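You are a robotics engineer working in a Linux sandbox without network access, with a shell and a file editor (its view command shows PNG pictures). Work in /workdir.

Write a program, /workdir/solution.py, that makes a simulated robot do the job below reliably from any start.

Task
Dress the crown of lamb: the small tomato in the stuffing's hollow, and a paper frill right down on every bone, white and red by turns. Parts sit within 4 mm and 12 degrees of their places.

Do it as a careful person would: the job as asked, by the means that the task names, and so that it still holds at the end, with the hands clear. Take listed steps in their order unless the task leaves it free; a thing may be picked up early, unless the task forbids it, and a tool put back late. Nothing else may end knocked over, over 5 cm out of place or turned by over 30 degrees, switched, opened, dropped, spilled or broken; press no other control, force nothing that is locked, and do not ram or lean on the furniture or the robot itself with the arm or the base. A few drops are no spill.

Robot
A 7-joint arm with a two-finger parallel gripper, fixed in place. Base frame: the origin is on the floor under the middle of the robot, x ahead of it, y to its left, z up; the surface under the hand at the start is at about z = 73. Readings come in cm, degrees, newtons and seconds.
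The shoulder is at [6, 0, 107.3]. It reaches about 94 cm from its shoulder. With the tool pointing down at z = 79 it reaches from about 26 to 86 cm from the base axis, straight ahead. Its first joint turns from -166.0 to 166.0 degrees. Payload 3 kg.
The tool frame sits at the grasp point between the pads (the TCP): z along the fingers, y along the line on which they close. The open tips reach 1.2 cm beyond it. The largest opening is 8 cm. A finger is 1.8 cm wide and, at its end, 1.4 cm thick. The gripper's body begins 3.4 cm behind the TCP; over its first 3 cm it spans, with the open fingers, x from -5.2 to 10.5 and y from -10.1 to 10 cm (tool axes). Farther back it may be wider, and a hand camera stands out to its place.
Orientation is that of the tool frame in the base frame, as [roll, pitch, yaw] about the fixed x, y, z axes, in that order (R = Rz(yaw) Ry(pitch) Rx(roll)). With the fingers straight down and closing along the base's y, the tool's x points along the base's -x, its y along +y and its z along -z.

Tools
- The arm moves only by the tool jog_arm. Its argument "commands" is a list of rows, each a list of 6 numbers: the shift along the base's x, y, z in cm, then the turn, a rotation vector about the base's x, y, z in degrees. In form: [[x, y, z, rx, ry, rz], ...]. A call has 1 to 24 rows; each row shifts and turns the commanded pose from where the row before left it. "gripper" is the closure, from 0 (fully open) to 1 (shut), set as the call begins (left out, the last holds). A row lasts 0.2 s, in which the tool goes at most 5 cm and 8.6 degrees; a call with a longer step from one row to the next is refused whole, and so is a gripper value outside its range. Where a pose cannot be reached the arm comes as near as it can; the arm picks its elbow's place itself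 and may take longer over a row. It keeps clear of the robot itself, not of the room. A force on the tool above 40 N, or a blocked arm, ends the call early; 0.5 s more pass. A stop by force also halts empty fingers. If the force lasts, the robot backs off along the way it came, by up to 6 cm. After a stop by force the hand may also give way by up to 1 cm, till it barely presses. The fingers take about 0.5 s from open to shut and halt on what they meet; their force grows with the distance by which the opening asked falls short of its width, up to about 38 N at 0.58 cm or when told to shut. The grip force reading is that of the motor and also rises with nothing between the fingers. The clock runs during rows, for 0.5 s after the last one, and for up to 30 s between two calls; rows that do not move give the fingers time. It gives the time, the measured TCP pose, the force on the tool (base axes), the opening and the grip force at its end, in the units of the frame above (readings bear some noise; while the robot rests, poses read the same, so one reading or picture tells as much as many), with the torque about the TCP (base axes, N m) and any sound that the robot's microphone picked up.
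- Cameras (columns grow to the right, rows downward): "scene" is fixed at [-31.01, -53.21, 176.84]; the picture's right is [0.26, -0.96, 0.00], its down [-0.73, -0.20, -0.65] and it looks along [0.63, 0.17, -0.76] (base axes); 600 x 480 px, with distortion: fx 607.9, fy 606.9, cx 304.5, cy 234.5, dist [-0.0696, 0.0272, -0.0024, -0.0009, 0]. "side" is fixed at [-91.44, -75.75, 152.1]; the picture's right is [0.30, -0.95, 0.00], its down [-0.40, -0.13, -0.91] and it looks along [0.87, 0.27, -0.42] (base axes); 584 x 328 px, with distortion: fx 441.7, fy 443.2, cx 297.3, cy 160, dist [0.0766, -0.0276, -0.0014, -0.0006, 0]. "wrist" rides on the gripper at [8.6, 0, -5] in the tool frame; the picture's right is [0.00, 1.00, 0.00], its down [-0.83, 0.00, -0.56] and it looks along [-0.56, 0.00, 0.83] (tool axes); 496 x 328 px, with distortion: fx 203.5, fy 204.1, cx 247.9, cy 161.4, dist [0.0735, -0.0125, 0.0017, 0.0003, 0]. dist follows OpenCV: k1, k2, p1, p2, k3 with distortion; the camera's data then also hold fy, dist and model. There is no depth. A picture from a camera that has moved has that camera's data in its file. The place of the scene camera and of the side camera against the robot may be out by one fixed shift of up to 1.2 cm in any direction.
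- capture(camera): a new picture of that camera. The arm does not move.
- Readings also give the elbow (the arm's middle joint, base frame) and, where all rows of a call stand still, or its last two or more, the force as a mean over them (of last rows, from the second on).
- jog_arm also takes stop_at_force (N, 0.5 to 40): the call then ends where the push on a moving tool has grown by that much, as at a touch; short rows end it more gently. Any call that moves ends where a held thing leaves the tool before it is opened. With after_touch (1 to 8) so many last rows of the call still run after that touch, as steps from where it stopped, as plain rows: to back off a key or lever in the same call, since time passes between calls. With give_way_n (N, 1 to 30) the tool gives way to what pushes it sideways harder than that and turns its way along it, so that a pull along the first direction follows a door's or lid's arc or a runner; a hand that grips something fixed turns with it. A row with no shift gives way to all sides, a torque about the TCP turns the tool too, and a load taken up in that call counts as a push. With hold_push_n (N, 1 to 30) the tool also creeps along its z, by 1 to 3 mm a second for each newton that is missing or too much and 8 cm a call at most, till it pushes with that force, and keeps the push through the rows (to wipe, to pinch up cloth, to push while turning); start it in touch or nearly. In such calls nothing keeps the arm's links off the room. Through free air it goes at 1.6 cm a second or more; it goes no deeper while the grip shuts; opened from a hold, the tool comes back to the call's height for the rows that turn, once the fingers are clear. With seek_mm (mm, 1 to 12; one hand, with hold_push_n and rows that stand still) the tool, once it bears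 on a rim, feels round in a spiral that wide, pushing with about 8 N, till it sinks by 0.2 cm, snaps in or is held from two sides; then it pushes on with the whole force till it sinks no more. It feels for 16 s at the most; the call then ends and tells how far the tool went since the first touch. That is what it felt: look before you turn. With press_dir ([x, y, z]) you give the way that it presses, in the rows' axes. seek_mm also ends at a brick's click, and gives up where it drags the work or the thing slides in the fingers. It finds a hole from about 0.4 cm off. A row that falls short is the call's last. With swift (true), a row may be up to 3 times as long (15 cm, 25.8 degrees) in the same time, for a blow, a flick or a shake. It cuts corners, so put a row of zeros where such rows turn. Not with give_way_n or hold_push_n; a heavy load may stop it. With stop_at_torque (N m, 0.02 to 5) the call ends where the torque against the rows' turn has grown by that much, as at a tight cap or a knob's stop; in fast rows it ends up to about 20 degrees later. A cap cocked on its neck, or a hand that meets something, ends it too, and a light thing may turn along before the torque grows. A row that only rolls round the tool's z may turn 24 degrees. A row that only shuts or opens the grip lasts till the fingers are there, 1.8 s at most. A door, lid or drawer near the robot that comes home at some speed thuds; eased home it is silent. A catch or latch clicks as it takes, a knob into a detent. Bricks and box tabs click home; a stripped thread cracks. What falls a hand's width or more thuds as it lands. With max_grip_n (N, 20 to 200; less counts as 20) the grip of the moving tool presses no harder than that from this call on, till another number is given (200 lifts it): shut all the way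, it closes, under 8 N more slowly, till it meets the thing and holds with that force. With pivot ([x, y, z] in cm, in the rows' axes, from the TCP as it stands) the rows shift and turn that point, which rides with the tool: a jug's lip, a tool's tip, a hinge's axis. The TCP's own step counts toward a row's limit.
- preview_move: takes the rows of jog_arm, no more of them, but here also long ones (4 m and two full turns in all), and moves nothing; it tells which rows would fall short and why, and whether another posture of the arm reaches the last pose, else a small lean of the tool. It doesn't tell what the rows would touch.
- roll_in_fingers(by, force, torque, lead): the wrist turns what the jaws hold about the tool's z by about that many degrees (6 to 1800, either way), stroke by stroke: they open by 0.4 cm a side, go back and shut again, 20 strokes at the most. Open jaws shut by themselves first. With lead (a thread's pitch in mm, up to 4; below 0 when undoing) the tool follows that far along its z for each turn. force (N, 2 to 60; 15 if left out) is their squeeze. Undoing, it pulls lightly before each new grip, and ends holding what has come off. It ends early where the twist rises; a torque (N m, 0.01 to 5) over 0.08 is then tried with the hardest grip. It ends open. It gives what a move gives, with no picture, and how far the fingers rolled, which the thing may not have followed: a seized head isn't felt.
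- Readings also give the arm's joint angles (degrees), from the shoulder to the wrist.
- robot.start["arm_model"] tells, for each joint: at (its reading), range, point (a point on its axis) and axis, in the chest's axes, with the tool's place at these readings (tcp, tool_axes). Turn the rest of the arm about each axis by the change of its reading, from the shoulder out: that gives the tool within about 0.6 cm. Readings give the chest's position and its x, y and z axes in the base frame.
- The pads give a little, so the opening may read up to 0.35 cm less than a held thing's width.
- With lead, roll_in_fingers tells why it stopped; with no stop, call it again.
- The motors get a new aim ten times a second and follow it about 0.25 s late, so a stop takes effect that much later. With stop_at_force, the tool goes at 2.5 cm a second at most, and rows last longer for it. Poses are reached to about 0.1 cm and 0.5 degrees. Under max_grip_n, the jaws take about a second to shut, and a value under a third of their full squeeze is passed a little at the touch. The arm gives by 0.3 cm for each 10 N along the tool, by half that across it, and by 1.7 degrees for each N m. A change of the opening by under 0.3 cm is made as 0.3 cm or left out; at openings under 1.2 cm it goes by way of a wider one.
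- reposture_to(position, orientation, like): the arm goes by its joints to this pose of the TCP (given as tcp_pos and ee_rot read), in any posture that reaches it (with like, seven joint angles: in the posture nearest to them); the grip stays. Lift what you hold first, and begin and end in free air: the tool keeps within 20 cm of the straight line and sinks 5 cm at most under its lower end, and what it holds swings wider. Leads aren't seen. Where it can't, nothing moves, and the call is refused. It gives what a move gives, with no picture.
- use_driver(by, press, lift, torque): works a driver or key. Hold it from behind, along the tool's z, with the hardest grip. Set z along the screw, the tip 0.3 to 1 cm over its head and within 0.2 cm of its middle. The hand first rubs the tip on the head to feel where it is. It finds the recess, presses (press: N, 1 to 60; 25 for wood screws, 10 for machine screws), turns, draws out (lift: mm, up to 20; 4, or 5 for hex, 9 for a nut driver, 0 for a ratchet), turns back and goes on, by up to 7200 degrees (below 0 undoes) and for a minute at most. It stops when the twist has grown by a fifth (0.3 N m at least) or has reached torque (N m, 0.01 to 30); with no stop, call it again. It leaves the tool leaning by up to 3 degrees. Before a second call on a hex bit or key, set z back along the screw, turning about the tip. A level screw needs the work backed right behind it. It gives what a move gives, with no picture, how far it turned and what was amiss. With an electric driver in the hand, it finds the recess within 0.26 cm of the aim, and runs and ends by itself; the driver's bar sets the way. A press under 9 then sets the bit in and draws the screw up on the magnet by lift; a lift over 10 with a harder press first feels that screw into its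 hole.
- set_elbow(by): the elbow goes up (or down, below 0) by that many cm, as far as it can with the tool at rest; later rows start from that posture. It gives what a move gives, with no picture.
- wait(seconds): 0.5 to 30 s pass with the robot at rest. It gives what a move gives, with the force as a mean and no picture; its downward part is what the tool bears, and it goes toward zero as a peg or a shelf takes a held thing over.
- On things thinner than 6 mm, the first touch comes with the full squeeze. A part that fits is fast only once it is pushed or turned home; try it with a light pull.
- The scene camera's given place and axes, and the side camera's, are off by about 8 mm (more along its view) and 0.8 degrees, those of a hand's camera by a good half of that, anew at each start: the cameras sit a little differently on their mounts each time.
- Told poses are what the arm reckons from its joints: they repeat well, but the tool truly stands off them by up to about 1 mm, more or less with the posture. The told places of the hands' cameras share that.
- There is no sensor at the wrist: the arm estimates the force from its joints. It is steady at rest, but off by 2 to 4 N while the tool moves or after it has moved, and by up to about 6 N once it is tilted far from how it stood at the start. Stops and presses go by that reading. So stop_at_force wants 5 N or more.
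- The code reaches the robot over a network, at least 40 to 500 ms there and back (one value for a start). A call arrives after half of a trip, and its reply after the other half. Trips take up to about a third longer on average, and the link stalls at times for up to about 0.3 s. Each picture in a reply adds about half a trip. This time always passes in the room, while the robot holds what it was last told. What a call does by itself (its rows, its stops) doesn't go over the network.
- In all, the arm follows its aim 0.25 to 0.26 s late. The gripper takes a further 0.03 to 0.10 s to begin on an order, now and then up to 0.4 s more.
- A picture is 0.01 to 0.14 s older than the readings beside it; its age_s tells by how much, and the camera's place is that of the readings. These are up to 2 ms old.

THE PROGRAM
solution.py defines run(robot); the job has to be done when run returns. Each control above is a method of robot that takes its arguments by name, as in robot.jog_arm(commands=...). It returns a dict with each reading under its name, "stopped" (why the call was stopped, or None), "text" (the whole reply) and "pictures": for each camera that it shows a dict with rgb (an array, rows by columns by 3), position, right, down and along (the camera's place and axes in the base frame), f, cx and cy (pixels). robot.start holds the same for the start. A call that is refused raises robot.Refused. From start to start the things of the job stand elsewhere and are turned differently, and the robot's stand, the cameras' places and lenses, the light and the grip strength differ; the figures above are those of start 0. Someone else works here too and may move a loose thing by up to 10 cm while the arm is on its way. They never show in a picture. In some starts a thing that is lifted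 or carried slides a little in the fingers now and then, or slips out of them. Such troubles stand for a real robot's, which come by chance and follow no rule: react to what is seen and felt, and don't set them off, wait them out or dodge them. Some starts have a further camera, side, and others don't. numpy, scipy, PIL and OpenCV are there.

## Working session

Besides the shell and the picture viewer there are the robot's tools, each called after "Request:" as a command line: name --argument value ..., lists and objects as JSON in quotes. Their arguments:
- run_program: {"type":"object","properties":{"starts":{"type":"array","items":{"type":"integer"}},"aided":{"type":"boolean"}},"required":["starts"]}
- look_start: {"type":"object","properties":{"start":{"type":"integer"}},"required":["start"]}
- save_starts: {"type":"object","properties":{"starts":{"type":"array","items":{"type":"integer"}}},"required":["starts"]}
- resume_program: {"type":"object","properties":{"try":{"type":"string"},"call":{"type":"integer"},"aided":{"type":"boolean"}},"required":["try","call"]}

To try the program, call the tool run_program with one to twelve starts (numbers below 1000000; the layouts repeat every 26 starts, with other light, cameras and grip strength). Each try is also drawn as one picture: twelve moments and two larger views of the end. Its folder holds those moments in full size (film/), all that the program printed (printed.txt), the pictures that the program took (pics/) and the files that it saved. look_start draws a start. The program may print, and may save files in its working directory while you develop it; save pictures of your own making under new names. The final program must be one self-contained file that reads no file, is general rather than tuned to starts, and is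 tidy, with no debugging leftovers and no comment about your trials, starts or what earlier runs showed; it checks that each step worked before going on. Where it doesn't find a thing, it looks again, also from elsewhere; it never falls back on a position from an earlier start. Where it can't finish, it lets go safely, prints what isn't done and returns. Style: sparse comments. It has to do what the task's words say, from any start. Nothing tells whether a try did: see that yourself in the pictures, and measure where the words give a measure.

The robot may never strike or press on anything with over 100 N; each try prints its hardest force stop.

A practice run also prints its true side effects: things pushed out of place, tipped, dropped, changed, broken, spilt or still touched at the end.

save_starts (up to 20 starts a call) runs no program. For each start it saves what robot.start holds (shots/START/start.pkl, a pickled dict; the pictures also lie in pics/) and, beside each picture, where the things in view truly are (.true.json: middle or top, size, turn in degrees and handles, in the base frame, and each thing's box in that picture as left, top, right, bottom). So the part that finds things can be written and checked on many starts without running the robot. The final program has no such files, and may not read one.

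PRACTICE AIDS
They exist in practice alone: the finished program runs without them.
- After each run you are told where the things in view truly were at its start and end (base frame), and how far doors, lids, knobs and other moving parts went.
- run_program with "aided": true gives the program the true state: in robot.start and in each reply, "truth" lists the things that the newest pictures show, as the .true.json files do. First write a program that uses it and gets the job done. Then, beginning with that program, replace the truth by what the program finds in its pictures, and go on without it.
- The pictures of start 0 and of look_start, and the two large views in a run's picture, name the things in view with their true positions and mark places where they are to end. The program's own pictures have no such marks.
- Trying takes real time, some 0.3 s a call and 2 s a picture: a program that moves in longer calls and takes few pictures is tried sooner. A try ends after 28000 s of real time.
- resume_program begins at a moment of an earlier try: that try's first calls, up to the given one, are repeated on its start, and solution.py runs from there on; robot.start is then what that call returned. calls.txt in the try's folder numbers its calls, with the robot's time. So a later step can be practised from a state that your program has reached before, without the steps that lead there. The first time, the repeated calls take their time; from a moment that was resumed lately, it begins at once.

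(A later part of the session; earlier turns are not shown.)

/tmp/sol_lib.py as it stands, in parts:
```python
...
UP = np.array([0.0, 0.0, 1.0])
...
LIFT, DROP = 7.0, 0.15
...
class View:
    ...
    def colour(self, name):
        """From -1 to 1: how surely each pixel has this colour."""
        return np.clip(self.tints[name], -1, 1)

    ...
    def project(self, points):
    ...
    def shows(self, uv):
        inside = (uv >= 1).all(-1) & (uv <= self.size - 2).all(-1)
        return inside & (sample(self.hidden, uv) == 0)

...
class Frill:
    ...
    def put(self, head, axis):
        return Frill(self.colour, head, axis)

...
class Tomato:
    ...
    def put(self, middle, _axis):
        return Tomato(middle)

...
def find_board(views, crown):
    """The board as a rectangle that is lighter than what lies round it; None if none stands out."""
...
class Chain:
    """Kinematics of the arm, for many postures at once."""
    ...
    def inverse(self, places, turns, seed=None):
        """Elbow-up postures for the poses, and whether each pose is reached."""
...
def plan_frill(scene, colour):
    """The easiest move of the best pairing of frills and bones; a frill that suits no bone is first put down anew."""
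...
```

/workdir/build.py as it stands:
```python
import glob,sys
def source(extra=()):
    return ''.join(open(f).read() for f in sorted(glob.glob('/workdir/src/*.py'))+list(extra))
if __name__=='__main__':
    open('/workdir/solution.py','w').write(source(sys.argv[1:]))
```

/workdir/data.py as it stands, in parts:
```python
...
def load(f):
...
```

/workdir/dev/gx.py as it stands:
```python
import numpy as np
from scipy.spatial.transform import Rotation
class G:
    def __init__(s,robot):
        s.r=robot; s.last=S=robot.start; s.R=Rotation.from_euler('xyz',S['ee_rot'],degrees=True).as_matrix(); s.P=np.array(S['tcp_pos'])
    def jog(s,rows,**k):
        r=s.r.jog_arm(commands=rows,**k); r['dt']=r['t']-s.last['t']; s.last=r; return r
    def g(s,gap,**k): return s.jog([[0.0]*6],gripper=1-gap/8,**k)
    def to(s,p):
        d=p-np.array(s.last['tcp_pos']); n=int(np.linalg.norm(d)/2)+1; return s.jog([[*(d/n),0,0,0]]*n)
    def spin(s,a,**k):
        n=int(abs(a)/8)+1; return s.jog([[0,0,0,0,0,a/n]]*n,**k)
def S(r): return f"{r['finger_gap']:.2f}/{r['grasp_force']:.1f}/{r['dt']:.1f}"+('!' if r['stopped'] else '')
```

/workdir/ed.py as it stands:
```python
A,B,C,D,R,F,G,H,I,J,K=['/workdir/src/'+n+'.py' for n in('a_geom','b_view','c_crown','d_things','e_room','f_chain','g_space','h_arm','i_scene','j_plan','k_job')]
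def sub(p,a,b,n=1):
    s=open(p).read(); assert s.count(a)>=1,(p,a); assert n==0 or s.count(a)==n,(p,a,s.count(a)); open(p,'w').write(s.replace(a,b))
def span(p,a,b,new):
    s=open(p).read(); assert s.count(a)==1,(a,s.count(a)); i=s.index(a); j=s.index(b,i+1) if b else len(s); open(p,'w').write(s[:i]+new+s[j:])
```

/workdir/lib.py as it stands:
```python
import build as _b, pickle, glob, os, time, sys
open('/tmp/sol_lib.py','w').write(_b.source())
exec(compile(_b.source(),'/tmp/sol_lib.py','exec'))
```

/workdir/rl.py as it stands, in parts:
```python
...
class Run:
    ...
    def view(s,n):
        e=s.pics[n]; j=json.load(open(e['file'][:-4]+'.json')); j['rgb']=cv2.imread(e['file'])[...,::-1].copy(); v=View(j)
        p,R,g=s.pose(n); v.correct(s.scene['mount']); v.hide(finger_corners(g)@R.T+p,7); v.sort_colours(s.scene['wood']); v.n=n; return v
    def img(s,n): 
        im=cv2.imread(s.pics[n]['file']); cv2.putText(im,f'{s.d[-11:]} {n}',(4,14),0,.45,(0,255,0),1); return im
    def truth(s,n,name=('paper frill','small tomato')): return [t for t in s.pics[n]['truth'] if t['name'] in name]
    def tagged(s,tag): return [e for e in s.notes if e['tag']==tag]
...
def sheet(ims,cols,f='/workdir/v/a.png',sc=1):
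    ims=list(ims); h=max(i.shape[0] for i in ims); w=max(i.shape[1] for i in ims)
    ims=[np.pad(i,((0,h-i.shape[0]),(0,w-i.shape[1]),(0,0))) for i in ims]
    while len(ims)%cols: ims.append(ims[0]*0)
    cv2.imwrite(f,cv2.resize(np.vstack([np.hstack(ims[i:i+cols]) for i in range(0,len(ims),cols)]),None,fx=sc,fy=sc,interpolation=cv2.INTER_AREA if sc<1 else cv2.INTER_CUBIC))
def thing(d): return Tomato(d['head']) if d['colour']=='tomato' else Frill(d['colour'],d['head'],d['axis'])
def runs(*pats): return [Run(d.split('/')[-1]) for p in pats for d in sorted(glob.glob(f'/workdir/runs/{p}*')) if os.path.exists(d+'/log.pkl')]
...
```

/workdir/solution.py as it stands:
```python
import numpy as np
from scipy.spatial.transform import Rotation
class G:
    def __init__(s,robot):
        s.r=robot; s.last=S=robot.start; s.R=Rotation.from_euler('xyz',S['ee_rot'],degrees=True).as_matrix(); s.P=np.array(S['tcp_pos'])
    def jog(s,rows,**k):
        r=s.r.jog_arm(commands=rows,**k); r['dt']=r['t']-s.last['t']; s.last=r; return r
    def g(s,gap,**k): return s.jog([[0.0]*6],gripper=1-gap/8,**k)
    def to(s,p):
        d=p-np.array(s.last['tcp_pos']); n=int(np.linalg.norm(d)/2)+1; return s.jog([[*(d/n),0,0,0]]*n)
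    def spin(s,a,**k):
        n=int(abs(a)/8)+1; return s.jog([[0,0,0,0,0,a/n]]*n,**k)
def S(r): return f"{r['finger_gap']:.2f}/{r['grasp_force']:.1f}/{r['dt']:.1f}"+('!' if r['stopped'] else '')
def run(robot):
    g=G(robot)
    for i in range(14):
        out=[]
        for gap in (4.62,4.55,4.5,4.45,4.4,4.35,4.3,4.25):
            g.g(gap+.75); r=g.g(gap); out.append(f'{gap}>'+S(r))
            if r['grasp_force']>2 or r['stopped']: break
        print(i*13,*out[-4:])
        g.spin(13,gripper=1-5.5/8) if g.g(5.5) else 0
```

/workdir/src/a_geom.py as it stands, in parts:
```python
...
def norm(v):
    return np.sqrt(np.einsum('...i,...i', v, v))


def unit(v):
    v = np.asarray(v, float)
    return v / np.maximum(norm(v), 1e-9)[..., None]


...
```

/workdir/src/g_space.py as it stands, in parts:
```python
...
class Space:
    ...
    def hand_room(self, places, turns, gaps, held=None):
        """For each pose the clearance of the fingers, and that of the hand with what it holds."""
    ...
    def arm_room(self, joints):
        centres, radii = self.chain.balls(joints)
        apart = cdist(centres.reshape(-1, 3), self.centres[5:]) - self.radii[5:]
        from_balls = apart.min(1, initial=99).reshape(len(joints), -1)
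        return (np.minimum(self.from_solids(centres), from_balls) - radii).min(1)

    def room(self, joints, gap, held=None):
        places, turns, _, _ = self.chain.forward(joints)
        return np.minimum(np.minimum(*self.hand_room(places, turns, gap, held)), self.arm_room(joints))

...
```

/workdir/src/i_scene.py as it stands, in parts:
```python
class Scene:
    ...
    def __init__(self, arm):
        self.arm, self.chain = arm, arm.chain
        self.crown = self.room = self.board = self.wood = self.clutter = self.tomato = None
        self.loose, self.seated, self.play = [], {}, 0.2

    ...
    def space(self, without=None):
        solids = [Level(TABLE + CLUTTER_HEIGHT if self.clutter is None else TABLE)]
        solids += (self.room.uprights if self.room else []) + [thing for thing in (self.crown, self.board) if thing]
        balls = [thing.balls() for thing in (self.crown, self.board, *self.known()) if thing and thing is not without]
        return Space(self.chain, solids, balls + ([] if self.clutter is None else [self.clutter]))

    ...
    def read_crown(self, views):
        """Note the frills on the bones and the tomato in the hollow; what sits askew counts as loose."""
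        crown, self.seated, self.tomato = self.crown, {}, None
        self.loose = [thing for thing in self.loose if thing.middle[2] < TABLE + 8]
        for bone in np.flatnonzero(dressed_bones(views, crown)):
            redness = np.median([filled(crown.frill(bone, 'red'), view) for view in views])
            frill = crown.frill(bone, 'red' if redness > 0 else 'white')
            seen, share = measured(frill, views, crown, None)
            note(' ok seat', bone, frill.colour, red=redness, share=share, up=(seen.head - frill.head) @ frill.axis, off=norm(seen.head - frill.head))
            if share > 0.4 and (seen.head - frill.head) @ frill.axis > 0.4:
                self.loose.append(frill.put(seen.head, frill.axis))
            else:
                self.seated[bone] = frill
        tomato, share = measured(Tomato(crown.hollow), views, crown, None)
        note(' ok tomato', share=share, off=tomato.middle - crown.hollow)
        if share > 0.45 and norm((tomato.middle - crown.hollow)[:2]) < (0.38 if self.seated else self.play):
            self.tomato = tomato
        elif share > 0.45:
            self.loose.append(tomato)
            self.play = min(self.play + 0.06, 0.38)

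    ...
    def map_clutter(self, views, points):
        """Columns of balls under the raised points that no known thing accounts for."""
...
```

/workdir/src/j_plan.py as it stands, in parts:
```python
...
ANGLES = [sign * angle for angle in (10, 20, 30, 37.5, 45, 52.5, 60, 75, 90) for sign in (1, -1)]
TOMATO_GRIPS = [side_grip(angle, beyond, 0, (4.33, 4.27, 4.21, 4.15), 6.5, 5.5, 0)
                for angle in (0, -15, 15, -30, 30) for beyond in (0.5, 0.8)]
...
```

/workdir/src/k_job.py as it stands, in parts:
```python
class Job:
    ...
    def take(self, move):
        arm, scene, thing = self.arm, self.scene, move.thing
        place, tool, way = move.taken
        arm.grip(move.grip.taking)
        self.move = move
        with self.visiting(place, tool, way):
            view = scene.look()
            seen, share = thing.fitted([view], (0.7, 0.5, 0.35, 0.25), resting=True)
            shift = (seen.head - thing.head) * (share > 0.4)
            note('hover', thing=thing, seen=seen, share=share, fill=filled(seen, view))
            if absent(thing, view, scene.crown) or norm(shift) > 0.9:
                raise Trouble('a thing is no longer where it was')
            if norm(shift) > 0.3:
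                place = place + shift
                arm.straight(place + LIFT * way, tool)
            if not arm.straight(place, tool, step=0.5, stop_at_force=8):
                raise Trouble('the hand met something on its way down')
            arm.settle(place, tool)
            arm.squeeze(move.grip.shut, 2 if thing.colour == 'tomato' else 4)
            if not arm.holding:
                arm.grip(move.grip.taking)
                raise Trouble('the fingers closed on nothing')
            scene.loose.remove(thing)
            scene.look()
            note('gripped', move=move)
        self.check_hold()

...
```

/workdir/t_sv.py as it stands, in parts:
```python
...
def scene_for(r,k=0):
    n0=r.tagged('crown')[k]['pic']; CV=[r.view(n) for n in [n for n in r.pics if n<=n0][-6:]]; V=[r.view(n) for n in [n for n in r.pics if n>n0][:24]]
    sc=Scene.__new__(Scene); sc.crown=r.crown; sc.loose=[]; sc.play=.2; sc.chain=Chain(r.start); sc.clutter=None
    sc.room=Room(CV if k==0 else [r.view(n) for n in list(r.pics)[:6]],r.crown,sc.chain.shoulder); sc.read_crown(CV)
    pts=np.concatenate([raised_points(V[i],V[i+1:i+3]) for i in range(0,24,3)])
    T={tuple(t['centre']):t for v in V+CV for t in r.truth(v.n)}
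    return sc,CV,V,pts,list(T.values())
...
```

Request:
resume_program --try "020_start22" --call 76

```text
start 22: the program ran to its end; ended at 290 s after 156 calls; force stops 0; side effects: none; picture: runs/024_start22/film.png
truly, at the start (base frame, cm): paper frill middle [26.3, 65.3, 76.4], turned 135.0 degrees; paper frill middle [34.5, 73.5, 76.4], turned 135.0 degrees; paper frill middle [23.2, 52.9, 75.4], turned 64.0 degrees; paper frill middle [38.5, 69.6, 76.4], turned 135.0 degrees; paper frill middle [35.2, 49.6, 74.1], turned -97.0 degrees; paper frill middle [42.4, 65.6, 76.4], turned 135.0 degrees; paper frill middle [30.4, 69.4, 76.4], turned 135.0 degrees; paper frill middle [26.2, 74.5, 75.4], turned -89.0 degrees; paper frill middle [33.9, 64.3, 76.4], turned -137.0 degrees; paper frill middle [40.9, 73.3, 76.4], turned -91.0 degrees; paper frill middle [40.0, 59.9, 76.4], turned -59.0 degrees; paper frill middle [46.5, 69.7, 76.4], turned 135.0 degrees; small tomato middle [51.1, 26.4, 74.8], turned -87.0 degrees; lamb crown roast middle [54.8, 50.6, 80.5], turned -45.0 degrees
truly, at the end (base frame, cm): paper frill middle [26.3, 65.3, 76.4], turned 135.0 degrees; paper frill middle [34.5, 73.5, 76.4], turned 135.0 degrees; paper frill middle [23.2, 52.9, 75.4], turned 64.0 degrees; paper frill middle [38.5, 69.6, 76.4], turned 135.0 degrees; paper frill middle [35.2, 49.6, 74.1], turned -97.0 degrees; paper frill middle [42.4, 65.6, 76.4], turned 135.0 degrees; paper frill middle [30.4, 69.4, 76.4], turned 135.0 degrees; paper frill middle [26.2, 74.5, 75.4], turned -89.0 degrees; paper frill middle [33.9, 64.3, 76.4], turned -137.0 degrees; paper frill middle [40.9, 73.3, 76.4], turned -91.0 degrees; paper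 frill middle [40.0, 59.9, 76.4], turned -59.0 degrees; paper frill middle [46.5, 69.7, 76.4], turned 135.0 degrees; small tomato middle [51.1, 26.5, 74.8], turned -81.0 degrees; drip cup middle [67.0, 23.0, 74.8], turned 135.0 degrees; drip cup middle [72.4, 28.4, 74.8], turned 135.0 degrees; drip cup middle [72.1, 18.0, 74.8], turned 135.0 degrees
0 4.55>4.60/0.1/0.8 4.5>4.52/0.3/1.0 4.45>4.45/0.8/1.0 4.4>4.29/4.2/0.8
13 4.55>4.60/0.1/1.0 4.5>4.52/0.6/1.0 4.45>4.45/1.9/1.0 4.4>4.41/2.3/1.3!
26 4.62>4.60/0.0/1.0 4.55>4.52/0.8/1.0 4.5>4.33/3.3/1.0
39 4.62>4.64/0.0/0.8 4.55>4.56/0.6/0.8 4.5>4.48/1.2/1.2 4.45>4.33/3.8/1.2
52 4.55>4.52/0.5/0.8 4.5>4.52/0.7/5.6 4.45>4.45/0.8/0.8 4.4>4.41/1.6/1.1!
65 4.62>4.60/0.1/1.0 4.55>4.52/0.4/0.8 4.5>4.33/3.8/1.2
78 4.62>4.64/0.1/1.0 4.55>4.56/0.1/1.0 4.5>4.48/0.8/1.0 4.45>4.29/3.3/0.8
91 4.55>4.52/0.3/1.0 4.5>4.52/0.1/5.6 4.45>4.45/1.4/1.0 4.4>4.41/2.0/1.1!
104 4.55>4.52/0.1/1.0 4.5>4.52/0.5/5.6 4.45>4.45/0.6/0.8 4.4>4.41/1.7/1.1!
117 4.55>4.52/0.6/1.0 4.5>4.52/0.1/5.5 4.45>4.45/1.1/1.0 4.4>4.41/1.9/1.1!
130 4.55>4.52/1.2/1.0 4.5>4.52/0.9/5.6 4.45>4.45/0.7/1.0 4.4>4.41/1.8/1.1!
143 4.55>4.52/0.2/1.0 4.5>4.52/0.1/5.5 4.45>4.45/0.7/1.0 4.4>4.41/2.4/1.1!
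156 4.55>4.52/0.6/0.8 4.5>4.52/0.1/5.6 4.45>4.45/0.5/1.0 4.4>4.41/1.6/1.2!
169 4.55>4.52/0.8/1.0 4.5>4.52/0.3/0.8 4.45>4.45/1.5/1.0 4.4>4.41/2.0/1.1!
```

```bash
cd /workdir && cat dev/gx.py > solution.py; cat >> solution.py <<'EOF'
def run(robot):
    g=G(robot); rng=np.random.default_rng(1); res={}; last=0
    for i in range(150):
        gap=(4.48,4.45,4.42,4.39)[i%4] if i<112 else 4.33
        g.g(rng.uniform(5.4,6.5)); off=np.clip(last+rng.uniform(-.2,.2),-.6,.6); last=off
        d=g.P+off*g.R[:,1]-np.array(g.last['tcp_pos']); g.jog([[*d,0,0,rng.uniform(-3,3)]])
        r=g.g(gap); res.setdefault(gap,[]).append(f"{round(r['finger_gap']*100)%100}/{r['grasp_force']:.1f}"+'!'*bool(r['stopped'])+'L'*(r['dt']>2))
        if r['grasp_force']>12: print('event',i,gap,S(r)); break
    for k,v in res.items(): print(k,*v)
EOF
```

```text
(no output)
```

Request:
resume_program --try "020_start22" --call 76

```text
start 22: the program ran to its end; ended at 555 s after 450 calls; force stops 0; side effects: crown tomato is still touched; picture: runs/025_start22/film.png
truly, at the start (base frame, cm): paper frill middle [26.3, 65.3, 76.4], turned 135.0 degrees; paper frill middle [34.5, 73.5, 76.4], turned 135.0 degrees; paper frill middle [23.2, 52.9, 75.4], turned 64.0 degrees; paper frill middle [38.5, 69.6, 76.4], turned 135.0 degrees; paper frill middle [35.2, 49.6, 74.1], turned -97.0 degrees; paper frill middle [42.4, 65.6, 76.4], turned 135.0 degrees; paper frill middle [30.4, 69.4, 76.4], turned 135.0 degrees; paper frill middle [26.2, 74.5, 75.4], turned -89.0 degrees; paper frill middle [33.9, 64.3, 76.4], turned -137.0 degrees; paper frill middle [40.9, 73.3, 76.4], turned -91.0 degrees; paper frill middle [40.0, 59.9, 76.4], turned -59.0 degrees;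 paper frill middle [46.5, 69.7, 76.4], turned 135.0 degrees; small tomato middle [51.1, 26.4, 74.8], turned -87.0 degrees; lamb crown roast middle [54.8, 50.6, 80.5], turned -45.0 degrees
truly, at the end (base frame, cm): paper frill middle [26.3, 65.3, 76.4], turned 135.0 degrees; paper frill middle [34.5, 73.5, 76.4], turned 135.0 degrees; paper frill middle [23.2, 52.9, 75.4], turned 64.0 degrees; paper frill middle [38.5, 69.6, 76.4], turned 135.0 degrees; paper frill middle [35.2, 49.6, 74.1], turned -97.0 degrees; paper frill middle [42.4, 65.6, 76.4], turned 135.0 degrees; paper frill middle [30.4, 69.4, 76.4], turned 135.0 degrees; paper frill middle [26.2, 74.5, 75.4], turned -89.0 degrees; paper frill middle [33.9, 64.3, 76.4], turned -137.0 degrees; paper frill middle [40.9, 73.3, 76.4], turned -91.0 degrees; paper frill middle [40.0, 59.9, 76.4], turned -59.0 degrees; paper frill middle [46.5, 69.7, 76.4], turned 135.0 degrees; small tomato middle [51.1, 26.5, 74.8], turned -100.0 degrees; drip cup middle [67.0, 23.0, 74.8], turned 135.0 degrees; drip cup middle [72.4, 28.4, 74.8], turned 135.0 degrees; drip cup middle [72.1, 18.0, 74.8], turned 135.0 degrees
4.48 52/0.5L 48/1.1 52/0.2L 33/3.9 33/2.9 45/0.9 52/0.3L 52/0.5L 45/0.8 45/0.0 48/0.0 48/0.1 48/0.1 48/0.0 48/0.1 48/0.1 52/0.1 52/0.1 52/0.1 52/0.1 52/0.2 52/0.0 52/0.1 45/0.4 48/0.1 52/0.1 45/0.7 45/0.2
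4.45 45/1.4 29/4.1 45/1.6 48/1.2 45/1.1 29/4.3 45/1.5 45/1.2 45/0.1 45/0.1 48/0.0 48/0.1 48/0.1 48/0.0 48/0.1 41/0.1 41/0.2 41/0.1 41/0.1 41/0.2 41/0.1 45/0.6 45/0.0 45/0.0 48/0.1 41/0.5 45/0.1 45/0.3
4.42 29/4.1 45/1.1 33/4.5 45/2.2! 29/4.1 45/1.2 29/3.8 29/4.4 45/0.0 45/0.1 37/0.1 37/0.6 41/0.1 41/0.0 41/0.0 41/0.0 41/0.0 41/0.1 41/0.3 41/0.0 41/0.2 45/0.0 45/0.0 45/0.0L 41/1.0 45/0.4 45/0.6 45/0.1
4.39 45/1.4 29/3.9 33/4.1! 33/4.6 45/1.1 29/3.8 29/4.5 45/1.3 37/0.4 37/0.3 37/0.0 37/0.1 41/0.0 41/0.1 41/0.2 41/0.1 41/0.0 41/0.0 41/0.1 41/0.0 41/0.2 45/0.1 45/0.3 37/1.0 41/0.8 45/0.4L 26/3.7 37/0.5
4.33 18/3.7 33/1.0 33/0.7 29/0.3 33/0.6 33/0.6 33/0.1 33/0.1 33/0.3 33/0.0 33/0.1 33/0.1 33/0.1 33/0.0 33/0.0 33/0.1 33/0.1 33/0.2 33/0.1 33/0.1 33/0.0 33/0.1 33/0.0 33/0.0 33/0.1 33/0.0 33/0.1 33/0.1 33/0.1 33/0.0 33/0.0 33/0.1 33/0.1 33/0.1 33/0.1 33/0.0 33/0.2 33/0.2
```

```bash
cd /workdir && cat dev/gx.py > solution.py; cat >> solution.py <<'EOF'
def run(robot):
    g=G(robot); rng=np.random.default_rng(2); out=[]
    def tom():
        T=[t for t in robot.capture(camera='wrist').get('truth',[]) if 'tomato' in t['name']][0]
        return f"{((np.array(T['centre'])-g.last['tcp_pos'])@g.R).round(2)} turn {T.get('turn')} tilt {T['tilt']} size {T['size']}"
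    print(tom())
    for i in range(12):
        gap=4.42 if i<8 else 4.33
        r=g.g(gap); print(gap,S(r),tom())
        if r['grasp_force']>12: break
        g.g(6.0); g.spin(11)
EOF
```

```text
(no output)
```

Request:
resume_program --try "020_start22" --call 107 --aided true

```text
start 22: the program ran to its end; ended at 206 s after 49 calls; force stops 0; side effects: none; picture: runs/026_start22/film.png
truly, at the start (base frame, cm): paper frill middle [26.3, 65.3, 76.4], turned 135.0 degrees; paper frill middle [34.5, 73.5, 76.4], turned 135.0 degrees; paper frill middle [23.2, 52.9, 75.4], turned 64.0 degrees; paper frill middle [38.5, 69.6, 76.4], turned 135.0 degrees; paper frill middle [35.2, 49.6, 74.1], turned -97.0 degrees; paper frill middle [42.4, 65.6, 76.4], turned 135.0 degrees; paper frill middle [30.4, 69.4, 76.4], turned 135.0 degrees; paper frill middle [26.2, 74.5, 75.4], turned -89.0 degrees; paper frill middle [33.9, 64.3, 76.4], turned -137.0 degrees; paper frill middle [40.9, 73.3, 76.4], turned -91.0 degrees; paper frill middle [40.0, 59.9, 76.4], turned -59.0 degrees; paper frill middle [46.5, 69.7, 76.4], turned 135.0 degrees; small tomato middle [51.1, 26.4, 74.8], turned -87.0 degrees; lamb crown roast middle [54.8, 50.6, 80.5], turned -45.0 degrees
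truly, at the end (base frame, cm): paper frill middle [26.3, 65.3, 76.4], turned 135.0 degrees; paper frill middle [34.5, 73.5, 76.4], turned 135.0 degrees; paper frill middle [23.2, 52.9, 75.4], turned 64.0 degrees; paper frill middle [38.5, 69.6, 76.4], turned 135.0 degrees; paper frill middle [35.2, 49.6, 74.1], turned -97.0 degrees; paper frill middle [42.4, 65.6, 76.4], turned 135.0 degrees; paper frill middle [30.4, 69.4, 76.4], turned 135.0 degrees; paper frill middle [26.2, 74.5, 75.4], turned -89.0 degrees; paper frill middle [33.9, 64.3, 76.4], turned -137.0 degrees; paper frill middle [40.9, 73.3, 76.4], turned -91.0 degrees; paper frill middle [40.0, 59.9, 76.4], turned -59.0 degrees; paper frill middle [46.5, 69.7, 76.4], turned 135.0 degrees; small tomato middle [54.5, 50.4, 83.9], turned 55.0 degrees; lamb crown roast middle [54.8, 50.6, 80.5], turned -45.0 degrees; serving platter middle [54.8, 50.6, 74.0], turned 135.0 degrees; frill board middle [36.4, 67.5, 74.3], turned -45.0 degrees
[-0.11  0.03  0.86] turn None tilt 1 size [4.6, 4.6, 3.6]
4.42 4.45/2.0/1.1 [-0.09 -0.06  0.86] turn None tilt 1 size [4.6, 4.6, 3.6]
4.42 4.45/0.1/1.5 [-0.11 -0.04  0.85] turn None tilt 1 size [4.6, 4.6, 3.6]
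4.42 4.45/0.0/1.0 [-0.01  0.08  0.84] turn None tilt 1 size [4.6, 4.6, 3.6]
4.42 4.45/0.0/1.0 [ 0.04 -0.01  0.88] turn None tilt 1 size [4.6, 4.6, 3.6]
4.42 4.45/0.2/0.9 [0.02 0.03 0.88] turn None tilt 1 size [4.6, 4.6, 3.6]
4.42 4.45/0.5/1.8 [0.02 0.03 0.88] turn None tilt 1 size [4.6, 4.6, 3.6]
4.42 4.29/4.7/1.2 [0.01 0.02 0.86] turn None tilt 0 size [4.6, 4.6, 3.6]
4.42 4.45/0.7/1.1 [-0.01  0.01  0.88] turn None tilt 0 size [4.6, 4.6, 3.6]
4.33 4.41/2.1/0.9 [0.08 0.03 0.85] turn None tilt 1 size [4.6, 4.6, 3.6]
4.33 4.37/2.9/0.9 [0.08 0.05 0.84] turn None tilt 2 size [4.6, 4.6, 3.6]
4.33 4.37/2.8/0.9 [ 0.02 -0.07  0.87] turn None tilt 2 size [4.6, 4.6, 3.6]
4.33 4.37/0.0/1.1! [ 0.04 -0.09  0.81] turn None tilt 1 size [4.6, 4.6, 3.6]
```

```bash
cd /workdir && cat > /tmp/t.py <<'EOF'
import sys; sys.path.insert(0,'/workdir')
from rl import *
for R in runs('019','020'):
    out=[]
    for e in R.tagged(' ok tomato'):
        if e['share']<.45: continue
        T=R.truth(e['pic'],('small tomato',)); C=[t for p in R.pics.values() for t in p['truth'] if t['name']=='lamb crown roast']
        if T: d=(np.array(T[0]['centre'])-C[0]['centre'])[:2]; out.append(f"{norm(d):.2f}/{norm(e['off'][:2]):.2f}/e{norm(d-e['off'][:2]):.2f}")
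    print(R.d[-11:],*out[:7])
EOF
python /tmp/t.py; python rl.py 3 0.9 020_start23:1040,1043,1045,1048,1423,1420 2>&1 | tail -1; grep -n -E "white \[6[12]\." runs/020_start23/notes.txt | cut -c1-150 | head -30
```

```text
019_start10 0.10/0.09/e0.04 0.10/0.11/e0.02
019_start11 0.10/0.08/e0.03 0.10/0.11/e0.03
019_start13 0.22/0.14/e0.11 0.20/0.18/e0.10
019_start14 0.00/0.09/e0.09 0.14/0.12/e0.05
019_start15 0.14/0.12/e0.04 0.10/0.07/e0.08
019_start16 0.14/0.09/e0.08 0.10/0.13/e0.03
019_start17 0.10/0.14/e0.05 0.10/0.15/e0.05 0.14/0.16/e0.07
/019_start2 0.32/0.23/e0.09 0.10/0.14/e0.04 0.22/0.16/e0.06
020_start12 0.14/0.15/e0.07 0.22/0.23/e0.06 0.22/0.23/e0.05
020_start18 0.14/0.07/e0.08 0.14/0.05/e0.10
020_start19 0.22/0.28/e0.06 0.10/0.14/e0.06 0.10/0.12/e0.09
020_start20 0.10/0.13/e0.03 0.10/0.11/e0.03
020_start21 0.14/0.10/e0.05 0.10/0.09/e0.06 0.10/0.09/e0.04 0.10/0.08/e0.06 0.10/0.09/e0.06 0.10/0.08/e0.05
020_start22 0.22/0.23/e0.01 0.28/0.22/e0.07 0.28/0.22/e0.06
020_start23 0.22/0.24/e0.04 0.20/0.22/e0.08 0.10/0.18/e0.11 0.10/0.17/e0.08 0.10/0.18/e0.09 0.10/0.18/e0.10 0.10/0.18/e0.10
020_start25 0.10/0.11/e0.09 0.14/0.12/e0.03 0.14/0.16/e0.02
KeyError: 1043
14:  89 t138/135   examined white [62.  11.6 74.1] [-0.2   0.97  0.12] 0.28
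44: 277 t479/432 move white [61.7 22.1 76.4] ax[-0. -0.  1.] head a0 t0/16 ->1 c0.0
107: 475 t797/727   guess white [62.  11.9 75.1] [-0.05 -0.81  0.59] share 0.55
111: 513 t887/785   examined white [62.2  9.2 75.8] [-0.23  0.97  0.02] 0.21
115: 557 t952/832   guess white [62.  11.9 75.1] [-0.05 -0.81  0.59] share 0.55
121: 612 t1054/908   guess white [62.  11.9 75.1] [-0.05 -0.81  0.59] share 0.55
181: 812 t1402/1216   guess white [61.9 11.8 75.2] [-0.07 -0.8   0.59] share 0.55
182: 820 t1425/1230   examined white [62.  11.9 75.2] [ 0.18  0.71 -0.68] 0.33
184: 832 t1448/1242   examined white [62.  11.8 75. ] [ 0.23  0.77 -0.59] 0.32
190: 891 t1544/1308   guess white [61.9 11.8 75.2] [-0.07 -0.8   0.59] share 0.55
195: 942 t1624/1365   guess white [61.9 11.8 75.1] [-0.04 -0.81  0.58] share 0.63
197: 942 t1624/1366   guess white [61.9 11.8 75.2] [-0.07 -0.8   0.59] share 0.55
216:1038 t1794/1479   guess white [61.9 11.9 75.2] [-0.06 -0.8   0.59] share 0.51
217:1045 t1815/1491   examined white [62.  11.9 75.1] [ 0.2   0.72 -0.67] 0.35
219:1045 t1815/1496 move white [62.  11.9 75.1] ax[ 0.2   0.72 -0.67] tube a-90 t42/7 ->[ 35.5 -36.3  74.2] c5.2
236:1110 t1900/1564   guess white [61.9 12.  75.1] [-0.07 -0.78  0.62] share 0.56
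237:1118 t1922/1577   examined white [61.9 11.5 75.3] [ 0.11  0.54 -0.83] 0.26
254:1186 t2017/1658   guess white [62.  12.2 74.9] [-0.08 -0.77  0.63] share 0.52
255:1194 t2038/1671   examined white [62.  11.9 75.1] [ 0.19  0.72 -0.67] 0.32
257:1206 t2065/1689   examined white [61.9 11.8 75. ] [ 0.18  0.75 -0.63] 0.32
262:1265 t2163/1755   guess white [62.  12.2 74.9] [-0.08 -0.77  0.63] share 0.52
267:1321 t2265/1828   guess white [61.9 11.8 75.1] [-0.03 -0.78  0.62] share 0.63
270:1321 t2265/1829   guess white [62.  12.2 74.9] [-0.08 -0.77  0.63] share 0.52
288:1410 t2398/1928   guess white [61.9 11.9 75.2] [-0.07 -0.79  0.61] share 0.54
289:1417 t2418/1939   examined white [61.9 11.9 75.1] [ 0.22  0.73 -0.64] 0.34
```

```bash
cd /workdir && cat > /tmp/t.py <<'EOF'
import sys; sys.path.insert(0,'/workdir')
from rl import *
R=Run('020_start23')
ns=[n for n in R.pics if 1038<n<=1048]+[n for n in R.pics if 80<n<=89][-2:]
print(ns, [t for t in R.truth(ns[0]) if norm(np.array(t['centre'])-[62.1,11.7,75])<1])
ims=[]
for n in ns:
    v=R.view(n); u=v.project(np.array([62.1,11.7,75.])).astype(int); im=R.img(n)
    im=np.pad(im,((70,70),(70,70),(0,0)))[u[1]:u[1]+140,u[0]:u[0]+140]; ims.append(im)
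sheet(ims,3,sc=2.6)
EOF
python /tmp/t.py
```

```text
[1040, 1042, 1045, 1048, 87, 89] [{'name': 'paper frill', 'centre': [62.1, 11.7, 75.0], 'size': [2.6, 2.6, 4.8], 'yaw': -2.0, 'tilt': 59, 'foot_top_z': [72.6, 77.4]}]
```

View /workdir/v/a.png

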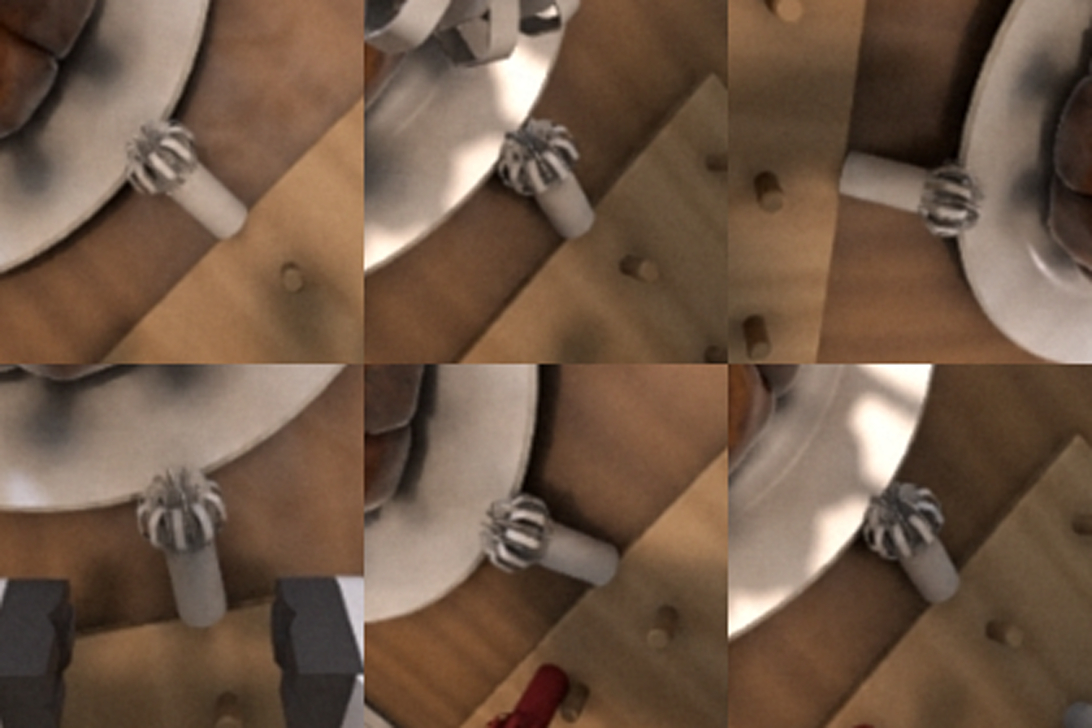

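```bash
cd /workdir && cat > /tmp/e1.py <<'EOF'
import sys; sys.path.insert(0,'/workdir')
from ed import *
sub(J,"(4.33, 4.27, 4.21, 4.15), 6.5","np.arange(4.43, 4.1, -0.05), 6.5")
sub(K,"2 if thing.colour == 'tomato' else 4","1.8 if thing.colour == 'tomato' else 4")
sub(I,"self.loose, self.seated, self.play = [], {}, 0.2","self.loose, self.seated, self.play = [], {}, 0.27")
sub(I,"self.play = min(self.play + 0.06, 0.38)","self.play = min(self.play + 0.04, 0.38)")
EOF
python /tmp/e1.py; grep -n "stands" runs/020_start23/notes.txt | awk '{print $NF}' | tr '\n' ' '; cat > /tmp/t.py <<'EOF'
import sys; sys.path.insert(0,'/workdir')
from rl import *
R=Run('020_start21')
m=R.tagged('move')[-1]['move']; print(m['taken'],m['grip'])
n=max(R.pics); print(R.pics[n]['last']['joint angles'])
ch=Chain(R.start); q,ok=ch.inverse(np.array([m['taken'][0]+k*UP for k in (0,7,10,14)]),np.array([m['taken'][1]]*4)); print(q.round(),ok)
ns=[n for n in R.pics if 20<n<90]
c=[n for n in ns if R.view(n).shows(R.view(n).project(np.array([85.4,34.1,75.4])))]
print(c)
sheet([R.img(n) for n in c[:2]]+[cv2.imread(R.d+'/pics/000_scene.png')[:328,:496]],3)
EOF
python /tmp/t.py
```

```text
1.46 1.29 1.52 1.57 1.19 1.45 1.02 1.03 1.28 1.39 1.37 1.39 (array([85.11832079, 34.57538695, 77.70645667]), array([[-1.30526192e-01, -8.75393854e-01,  4.65455168e-01],
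       [-9.91444861e-01,  1.15247787e-01, -6.12783354e-02],
       [-5.37757221e-21, -4.69471563e-01, -8.82947593e-01]]), array([0., 0., 1.])) {'axes': array([[-1.30526192e-01, -9.91444861e-01,  1.81459320e-05],
       [-8.75393927e-01,  1.15239204e-01, -4.69473533e-01],
       [ 4.65455031e-01, -6.12944775e-02, -8.82946545e-01]]), 'head': array([0.35210515, 0.        , 0.8       ]), 'cost': np.float64(2.504210299722132), 'shut': array([2.35, 2.05, 1.75]), 'taking': 3.5, 'leaving': 3.9000000000000004}
[31.7, 51.8, -8.3, 70.4, -15.6, 45.9, -41.0]
[[ 25.  81.   0.  38. -23.  40. -42.]
 [ 25.  69.   0.  49. -23.  40. -42.]
 [ 25.  65.   0.  51. -23.  42. -43.]
 [ 26.  62.   0.  52. -22.  44. -44.]] [ True  True  True  True]
[41, 43, 45, 65, 68, 70, 87]
```

View /workdir/v/a.png

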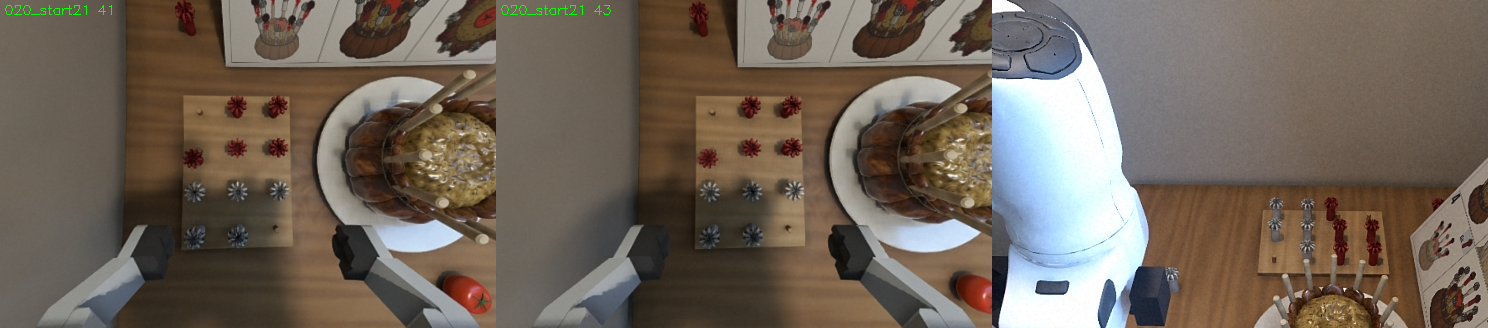

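```bash
cd /workdir && cat t_sv.py; cat t_plan.py | head -60
```

```text
from rl import *
import lib
def scene_for(r,k=0):
    n0=r.tagged('crown')[k]['pic']; CV=[r.view(n) for n in [n for n in r.pics if n<=n0][-6:]]; V=[r.view(n) for n in [n for n in r.pics if n>n0][:24]]
    sc=Scene.__new__(Scene); sc.crown=r.crown; sc.loose=[]; sc.play=.2; sc.chain=Chain(r.start); sc.clutter=None
    sc.room=Room(CV if k==0 else [r.view(n) for n in list(r.pics)[:6]],r.crown,sc.chain.shoulder); sc.read_crown(CV)
    pts=np.concatenate([raised_points(V[i],V[i+1:i+3]) for i in range(0,24,3)])
    T={tuple(t['centre']):t for v in V+CV for t in r.truth(v.n)}
    return sc,CV,V,pts,list(T.values())
if __name__=='__main__':
  for r in runs(*sys.argv[1:]):
    sc,CV,V,pts,T=scene_for(r); M=V[::3]; t0=time.time()
    sc.board=find_board(M,sc.crown); G=sc.take_stock(M,V,sc.table_candidates(pts)); G+=sc.take_stock(CV,CV,sc.crown_candidates())
    G=sorted(G,key=lambda p:-p[1]); o=[]; worst=0
    for t in T:
        c=np.array(t['centre']); d=[norm(f.middle-c) for f in sc.known()]
        if min(d)<.5: worst=max(worst,min(d)); continue
        k=[i for i,(g,s) in enumerate(G) if norm(g.middle-c)<3]
        rank=sum(not overlap(g,sc.known()) for g,s in G[:k[0]] if g.colour==G[k[0]][0].colour) if k else None
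        o.append(f"{c} t{t['tilt']} near{min(d):.1f} "+(f"guess#{rank} {G[k[0]][0].colour} {G[k[0]][1]:.2f} d{norm(G[k[0]][0].middle-c):.1f} ax{G[k[0]][0].axis.round(1)}" if k else 'MISSED'))
    print(r.d[-11:],f'{time.time()-t0:.0f}s',len(sc.loose),f'{worst:.2f}',' | '.join(o),flush=True)
from data import *
import lay
class Fake:
    def __init__(s,start): s.start=start
def model(s):
    f=f'/workdir/models/{s}.pkl'
    start,V,T,cr=ready(s); sc=Scene(Arm(Fake(start))); sc.crown=cr; sc.room=Room(V[:5],cr,sc.chain.shoulder)
    c=[t for t in T if 'lamb' in t['name']][0]; off=np.r_[cr.middle[:2]-c['centre'][:2],0]; X=level(c['yaw']+90.); Y=np.cross(UP,X); sc.M=np.array([X,Y,UP])
    F=[t for t in T if t['name']=='paper frill']; sc.board=find_board(V,cr,np.median([t['centre'] for t in F],0))
    for t in F:
        m=np.add(t['centre'],off); U=[v for v in V if v.shows(v.project(m)) and not cr.hides(v.at,m)]
        col='red' if np.median([sample(v.colours['red'],v.project(m)) for v in U])>0 else 'white'
        if not t['tilt']: fr=Frill(col,m+1.6*UP,UP)
        else:
            k=np.radians(t['tilt']); fr=max((Frill(col,m+1.6*a,a) for a in np.sin(k)*level(np.arange(0.,360,3))+np.cos(k)*UP),key=lambda f:sum(sample(blur(v.colours[col],2),v.project(f.inside())).mean() for v in U))
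            g,sh=measured(fr,V,cr,sc.board); fr=g if sh>.3 else fr
        sc.loose.append(fr)
    sc.loose.append(Tomato(np.add([t for t in T if 'tomato' in t['name']][0]['centre'],off)))
    P=np.concatenate([grid(np.arange(-16,1.,1.4),np.arange(-50,-25,1.4),[.5,2.]),grid([6.3,7.5,8.7],[-28.8,-30,-31.2,-37,-38,-39.2],np.arange(1,16.5,1.4))])
    sc.clutter=cr.middle+P@sc.M,np.full(len(P),.9)
    return sc
def tell(sc,m):
    g=m.grip; a=np.degrees(np.arctan2(g.axes[0,2],-g.axes[2,2])); tilt=lambda R:np.degrees(np.arccos(-R[2,2]))
    kind='skew%.0f'%np.degrees(np.arcsin(g.axes[1,2])) if len(g.shut)>1 else 'tube' if g.shut[0]<2 else 'head'
    return f"[{m.thing.colour[0]} {(sc.M@(m.thing.middle-sc.crown.middle))[:2].round(0)} {kind} a{a:.0f} t{tilt(m.taken[1]):.0f}/{tilt(m.left[1]):.0f} ->{m.bone if m.bone is not None else 'stand' if m.goal.upright else 'lay'} c{m.cost:.1f}]"
if __name__=='__main__':
  for s in [int(a) for a in sys.argv[1:]] or logs():
    sc=model(s); t0=time.time(); o=[]
    m=plan_tomato(sc); m.cost>1.6 and o.append(tell(sc,m)); sc.loose.remove(m.thing); sc.tomato=m.goal
    for col in ('white','red'):
        for k in range(14):
            if not sc.lying(col) or not sc.wanted(col): break
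            m=plan_frill(sc,col)
            if m.cost>1.2: o.append(tell(sc,m))
            if not np.isfinite(m.cost): break
            sc.loose.remove(m.thing)
            if m.bone is None: sc.loose.append(m.goal.put(m.goal.head-DROP*UP,m.goal.axis))
            else: sc.seated[m.bone]=m.goal
    print(s,len(sc.seated),'%.0fs'%(time.time()-t0),' '.join(o),flush=True)
```

```bash
cd /workdir && mkdir -p models && cat > mk_models.py <<'EOF'
from t_sv import *
seen=set()
for r in runs(*sys.argv[1:])[::-1]:
    k=int(r.d.split('start')[-1])%26
    if k in seen: continue
    seen.add(k)
    try: sc,CV,V,pts,T=scene_for(r)
    except Exception as e: print(r.d,e); seen.discard(k); continue
    sc.board=find_board(V[::3],sc.crown); sc.loose=[thing(t) for t in r.scene['loose']]; sc.map_clutter(V,pts)
    pickle.dump((r.start,sc),open(f'models/{k}.pkl','wb')); print(k,len(sc.loose),len(sc.room.uprights),sc.board is not None,len(sc.clutter[0]),end=' | ',flush=True)
EOF
(python mk_models.py 016 017 > /tmp/m1.txt 2>&1; ) & (sleep 100; python mk_models.py 019 020 >/tmp/m2.txt 2>&1); wait; cat /tmp/m1.txt; echo; cat /tmp/m2.txt; ls models | wc -l
```

```text
8 13 3 True 637 | 7 13 3 True 417 | 6 13 3 True 842 | 5 13 3 True 631 | 4 13 3 True 923 | 3 13 2 True 869 | 2 13 3 True 559 | 9 13 3 True 634 | 0 13 3 True 783 | 
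25 13 3 True 528 | 23 12 3 True 493 | 22 13 3 True 511 | 21 13 3 True 504 | 20 13 3 True 579 | 19 13 2 True 986 | 18 13 2 True 683 | 12 13 2 True 518 | 2 13 3 True 553 | 17 13 3 True 786 | 16 13 3 True 849 | 15 13 3 True 958 | 14 13 2 True 614 | 13 13 3 True 501 | 11 13 3 True 767 | 10 13 2 True 586 | 24
```

```bash
cd /workdir && cat > pm.py <<'EOF'
from lib import *
def model(k):
    start,sc=pickle.load(open(f'/workdir/models/{k}.pkl','rb')); sc.chain=Chain(start); sc.play=.27
    sc.home=np.array(start['joint angles'],float); return sc
def layouts(): return sorted(int(f.split('/')[-1][:-4]) for f in glob.glob('/workdir/models/*.pkl'))
def tell(m):
    g=m.grip; a=np.degrees(np.arctan2(g.axes[0,2],-g.axes[2,2])); tilt=lambda R:np.degrees(np.arccos(-R[2,2]))
    kind='skew%.0f'%np.degrees(np.arcsin(g.axes[1,2])) if len(g.shut)==3 else 'tube' if g.shut[0]<2 else 'head'
    return f"[{m.thing.colour[0]} {m.thing.middle[:2].round(0)} {kind} a{a:.0f} t{tilt(m.taken[1]):.0f}/{tilt(m.left[1]):.0f} ->{m.bone if m.bone is not None else 'stand' if m.goal.upright else 'lay'} c{m.cost:.1f}]"
def commit(sc,m):
    sc.loose.remove(m.thing)
    if m.thing.colour=='tomato': sc.tomato=m.goal
    elif m.bone is None: sc.loose.append(m.goal.put(m.goal.head-DROP*UP,m.goal.axis))
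    else: sc.seated[m.bone]=m.goal
EOF
cat > /tmp/t.py <<'EOF'
import sys; sys.path.insert(0,'/workdir')
from pm import *
sc=model(21); fr=[f for f in sc.loose if f.middle[0]>84][0]; sc.loose=[fr]
for u in sc.room.uprights: print(u.point.round(1),u.normal.round(2),u.ends,u.behind)
m=plan_frill(sc,'red'); print(tell(m)); sp=sc.space(); ch=sc.chain; P,R,w=m.taken
for d in (UP,unit([-1,0,1]),unit([-1,-.5,1]),unit([-1,-1,2])):
    pl=P+7*UP+np.outer(np.arange(0,30,3),d); q,ok=ch.inverse(pl,np.array([R]*len(pl))); f,h=sp.hand_room(pl,np.array([R]*len(pl)),3.5)
    print(d.round(1),'hand',np.minimum(f,h).round(1),'arm',sp.arm_room(q).round(1),ok*1)
EOF
python /tmp/t.py
```

```text
[70.1 43.8 73. ] [ 0. -1.  0.] (-inf, inf) 1.0
[80.4  0.8 73. ] [-0.9  -0.03  0.44] (np.float64(-29.0), np.float64(14.5)) 0
[104.3 -42.9  73. ] [-1.   -0.01  0.  ] (-inf, inf) 1.0
[r [85. 34.] skew-28 a0 t28/28 ->stand c5.2]
[0. 0. 1.] hand [0.6 0.6 1.3 1.8 2.8 3.9 3.9 3.9 3.9 3.9] arm [3.3 3.1 2.9 2.7 2.5 2.3 2.  1.7 1.3 0.9] [1 1 1 1 1 1 1 1 0 0]
[-0.7  0.   0.7] hand [0.6 1.5 3.2 3.9 3.9 3.9 3.9 3.9 3.9 3.9] arm [3.3 3.3 3.3 3.3 3.3 3.3 3.3 3.3 3.3 3.3] [1 1 1 1 1 1 1 1 1 1]
[-0.7 -0.3  0.7] hand [0.6 0.5 2.6 5.  5.  5.  5.  5.  5.  5. ] arm [ 3.3  4.3  5.3  6.3  7.3  8.3  9.3 10.3 11.3 12.3] [1 1 1 1 1 1 1 1 1 1]
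[-0.4 -0.4  0.8] hand [0.6 0.2 1.6 3.8 5.  5.  5.  5.  5.  5. ] arm [ 3.3  4.5  5.7  7.   8.2  9.4 10.6 11.5 12.5 13.4] [1 1 1 1 1 1 1 1 1 1]
```

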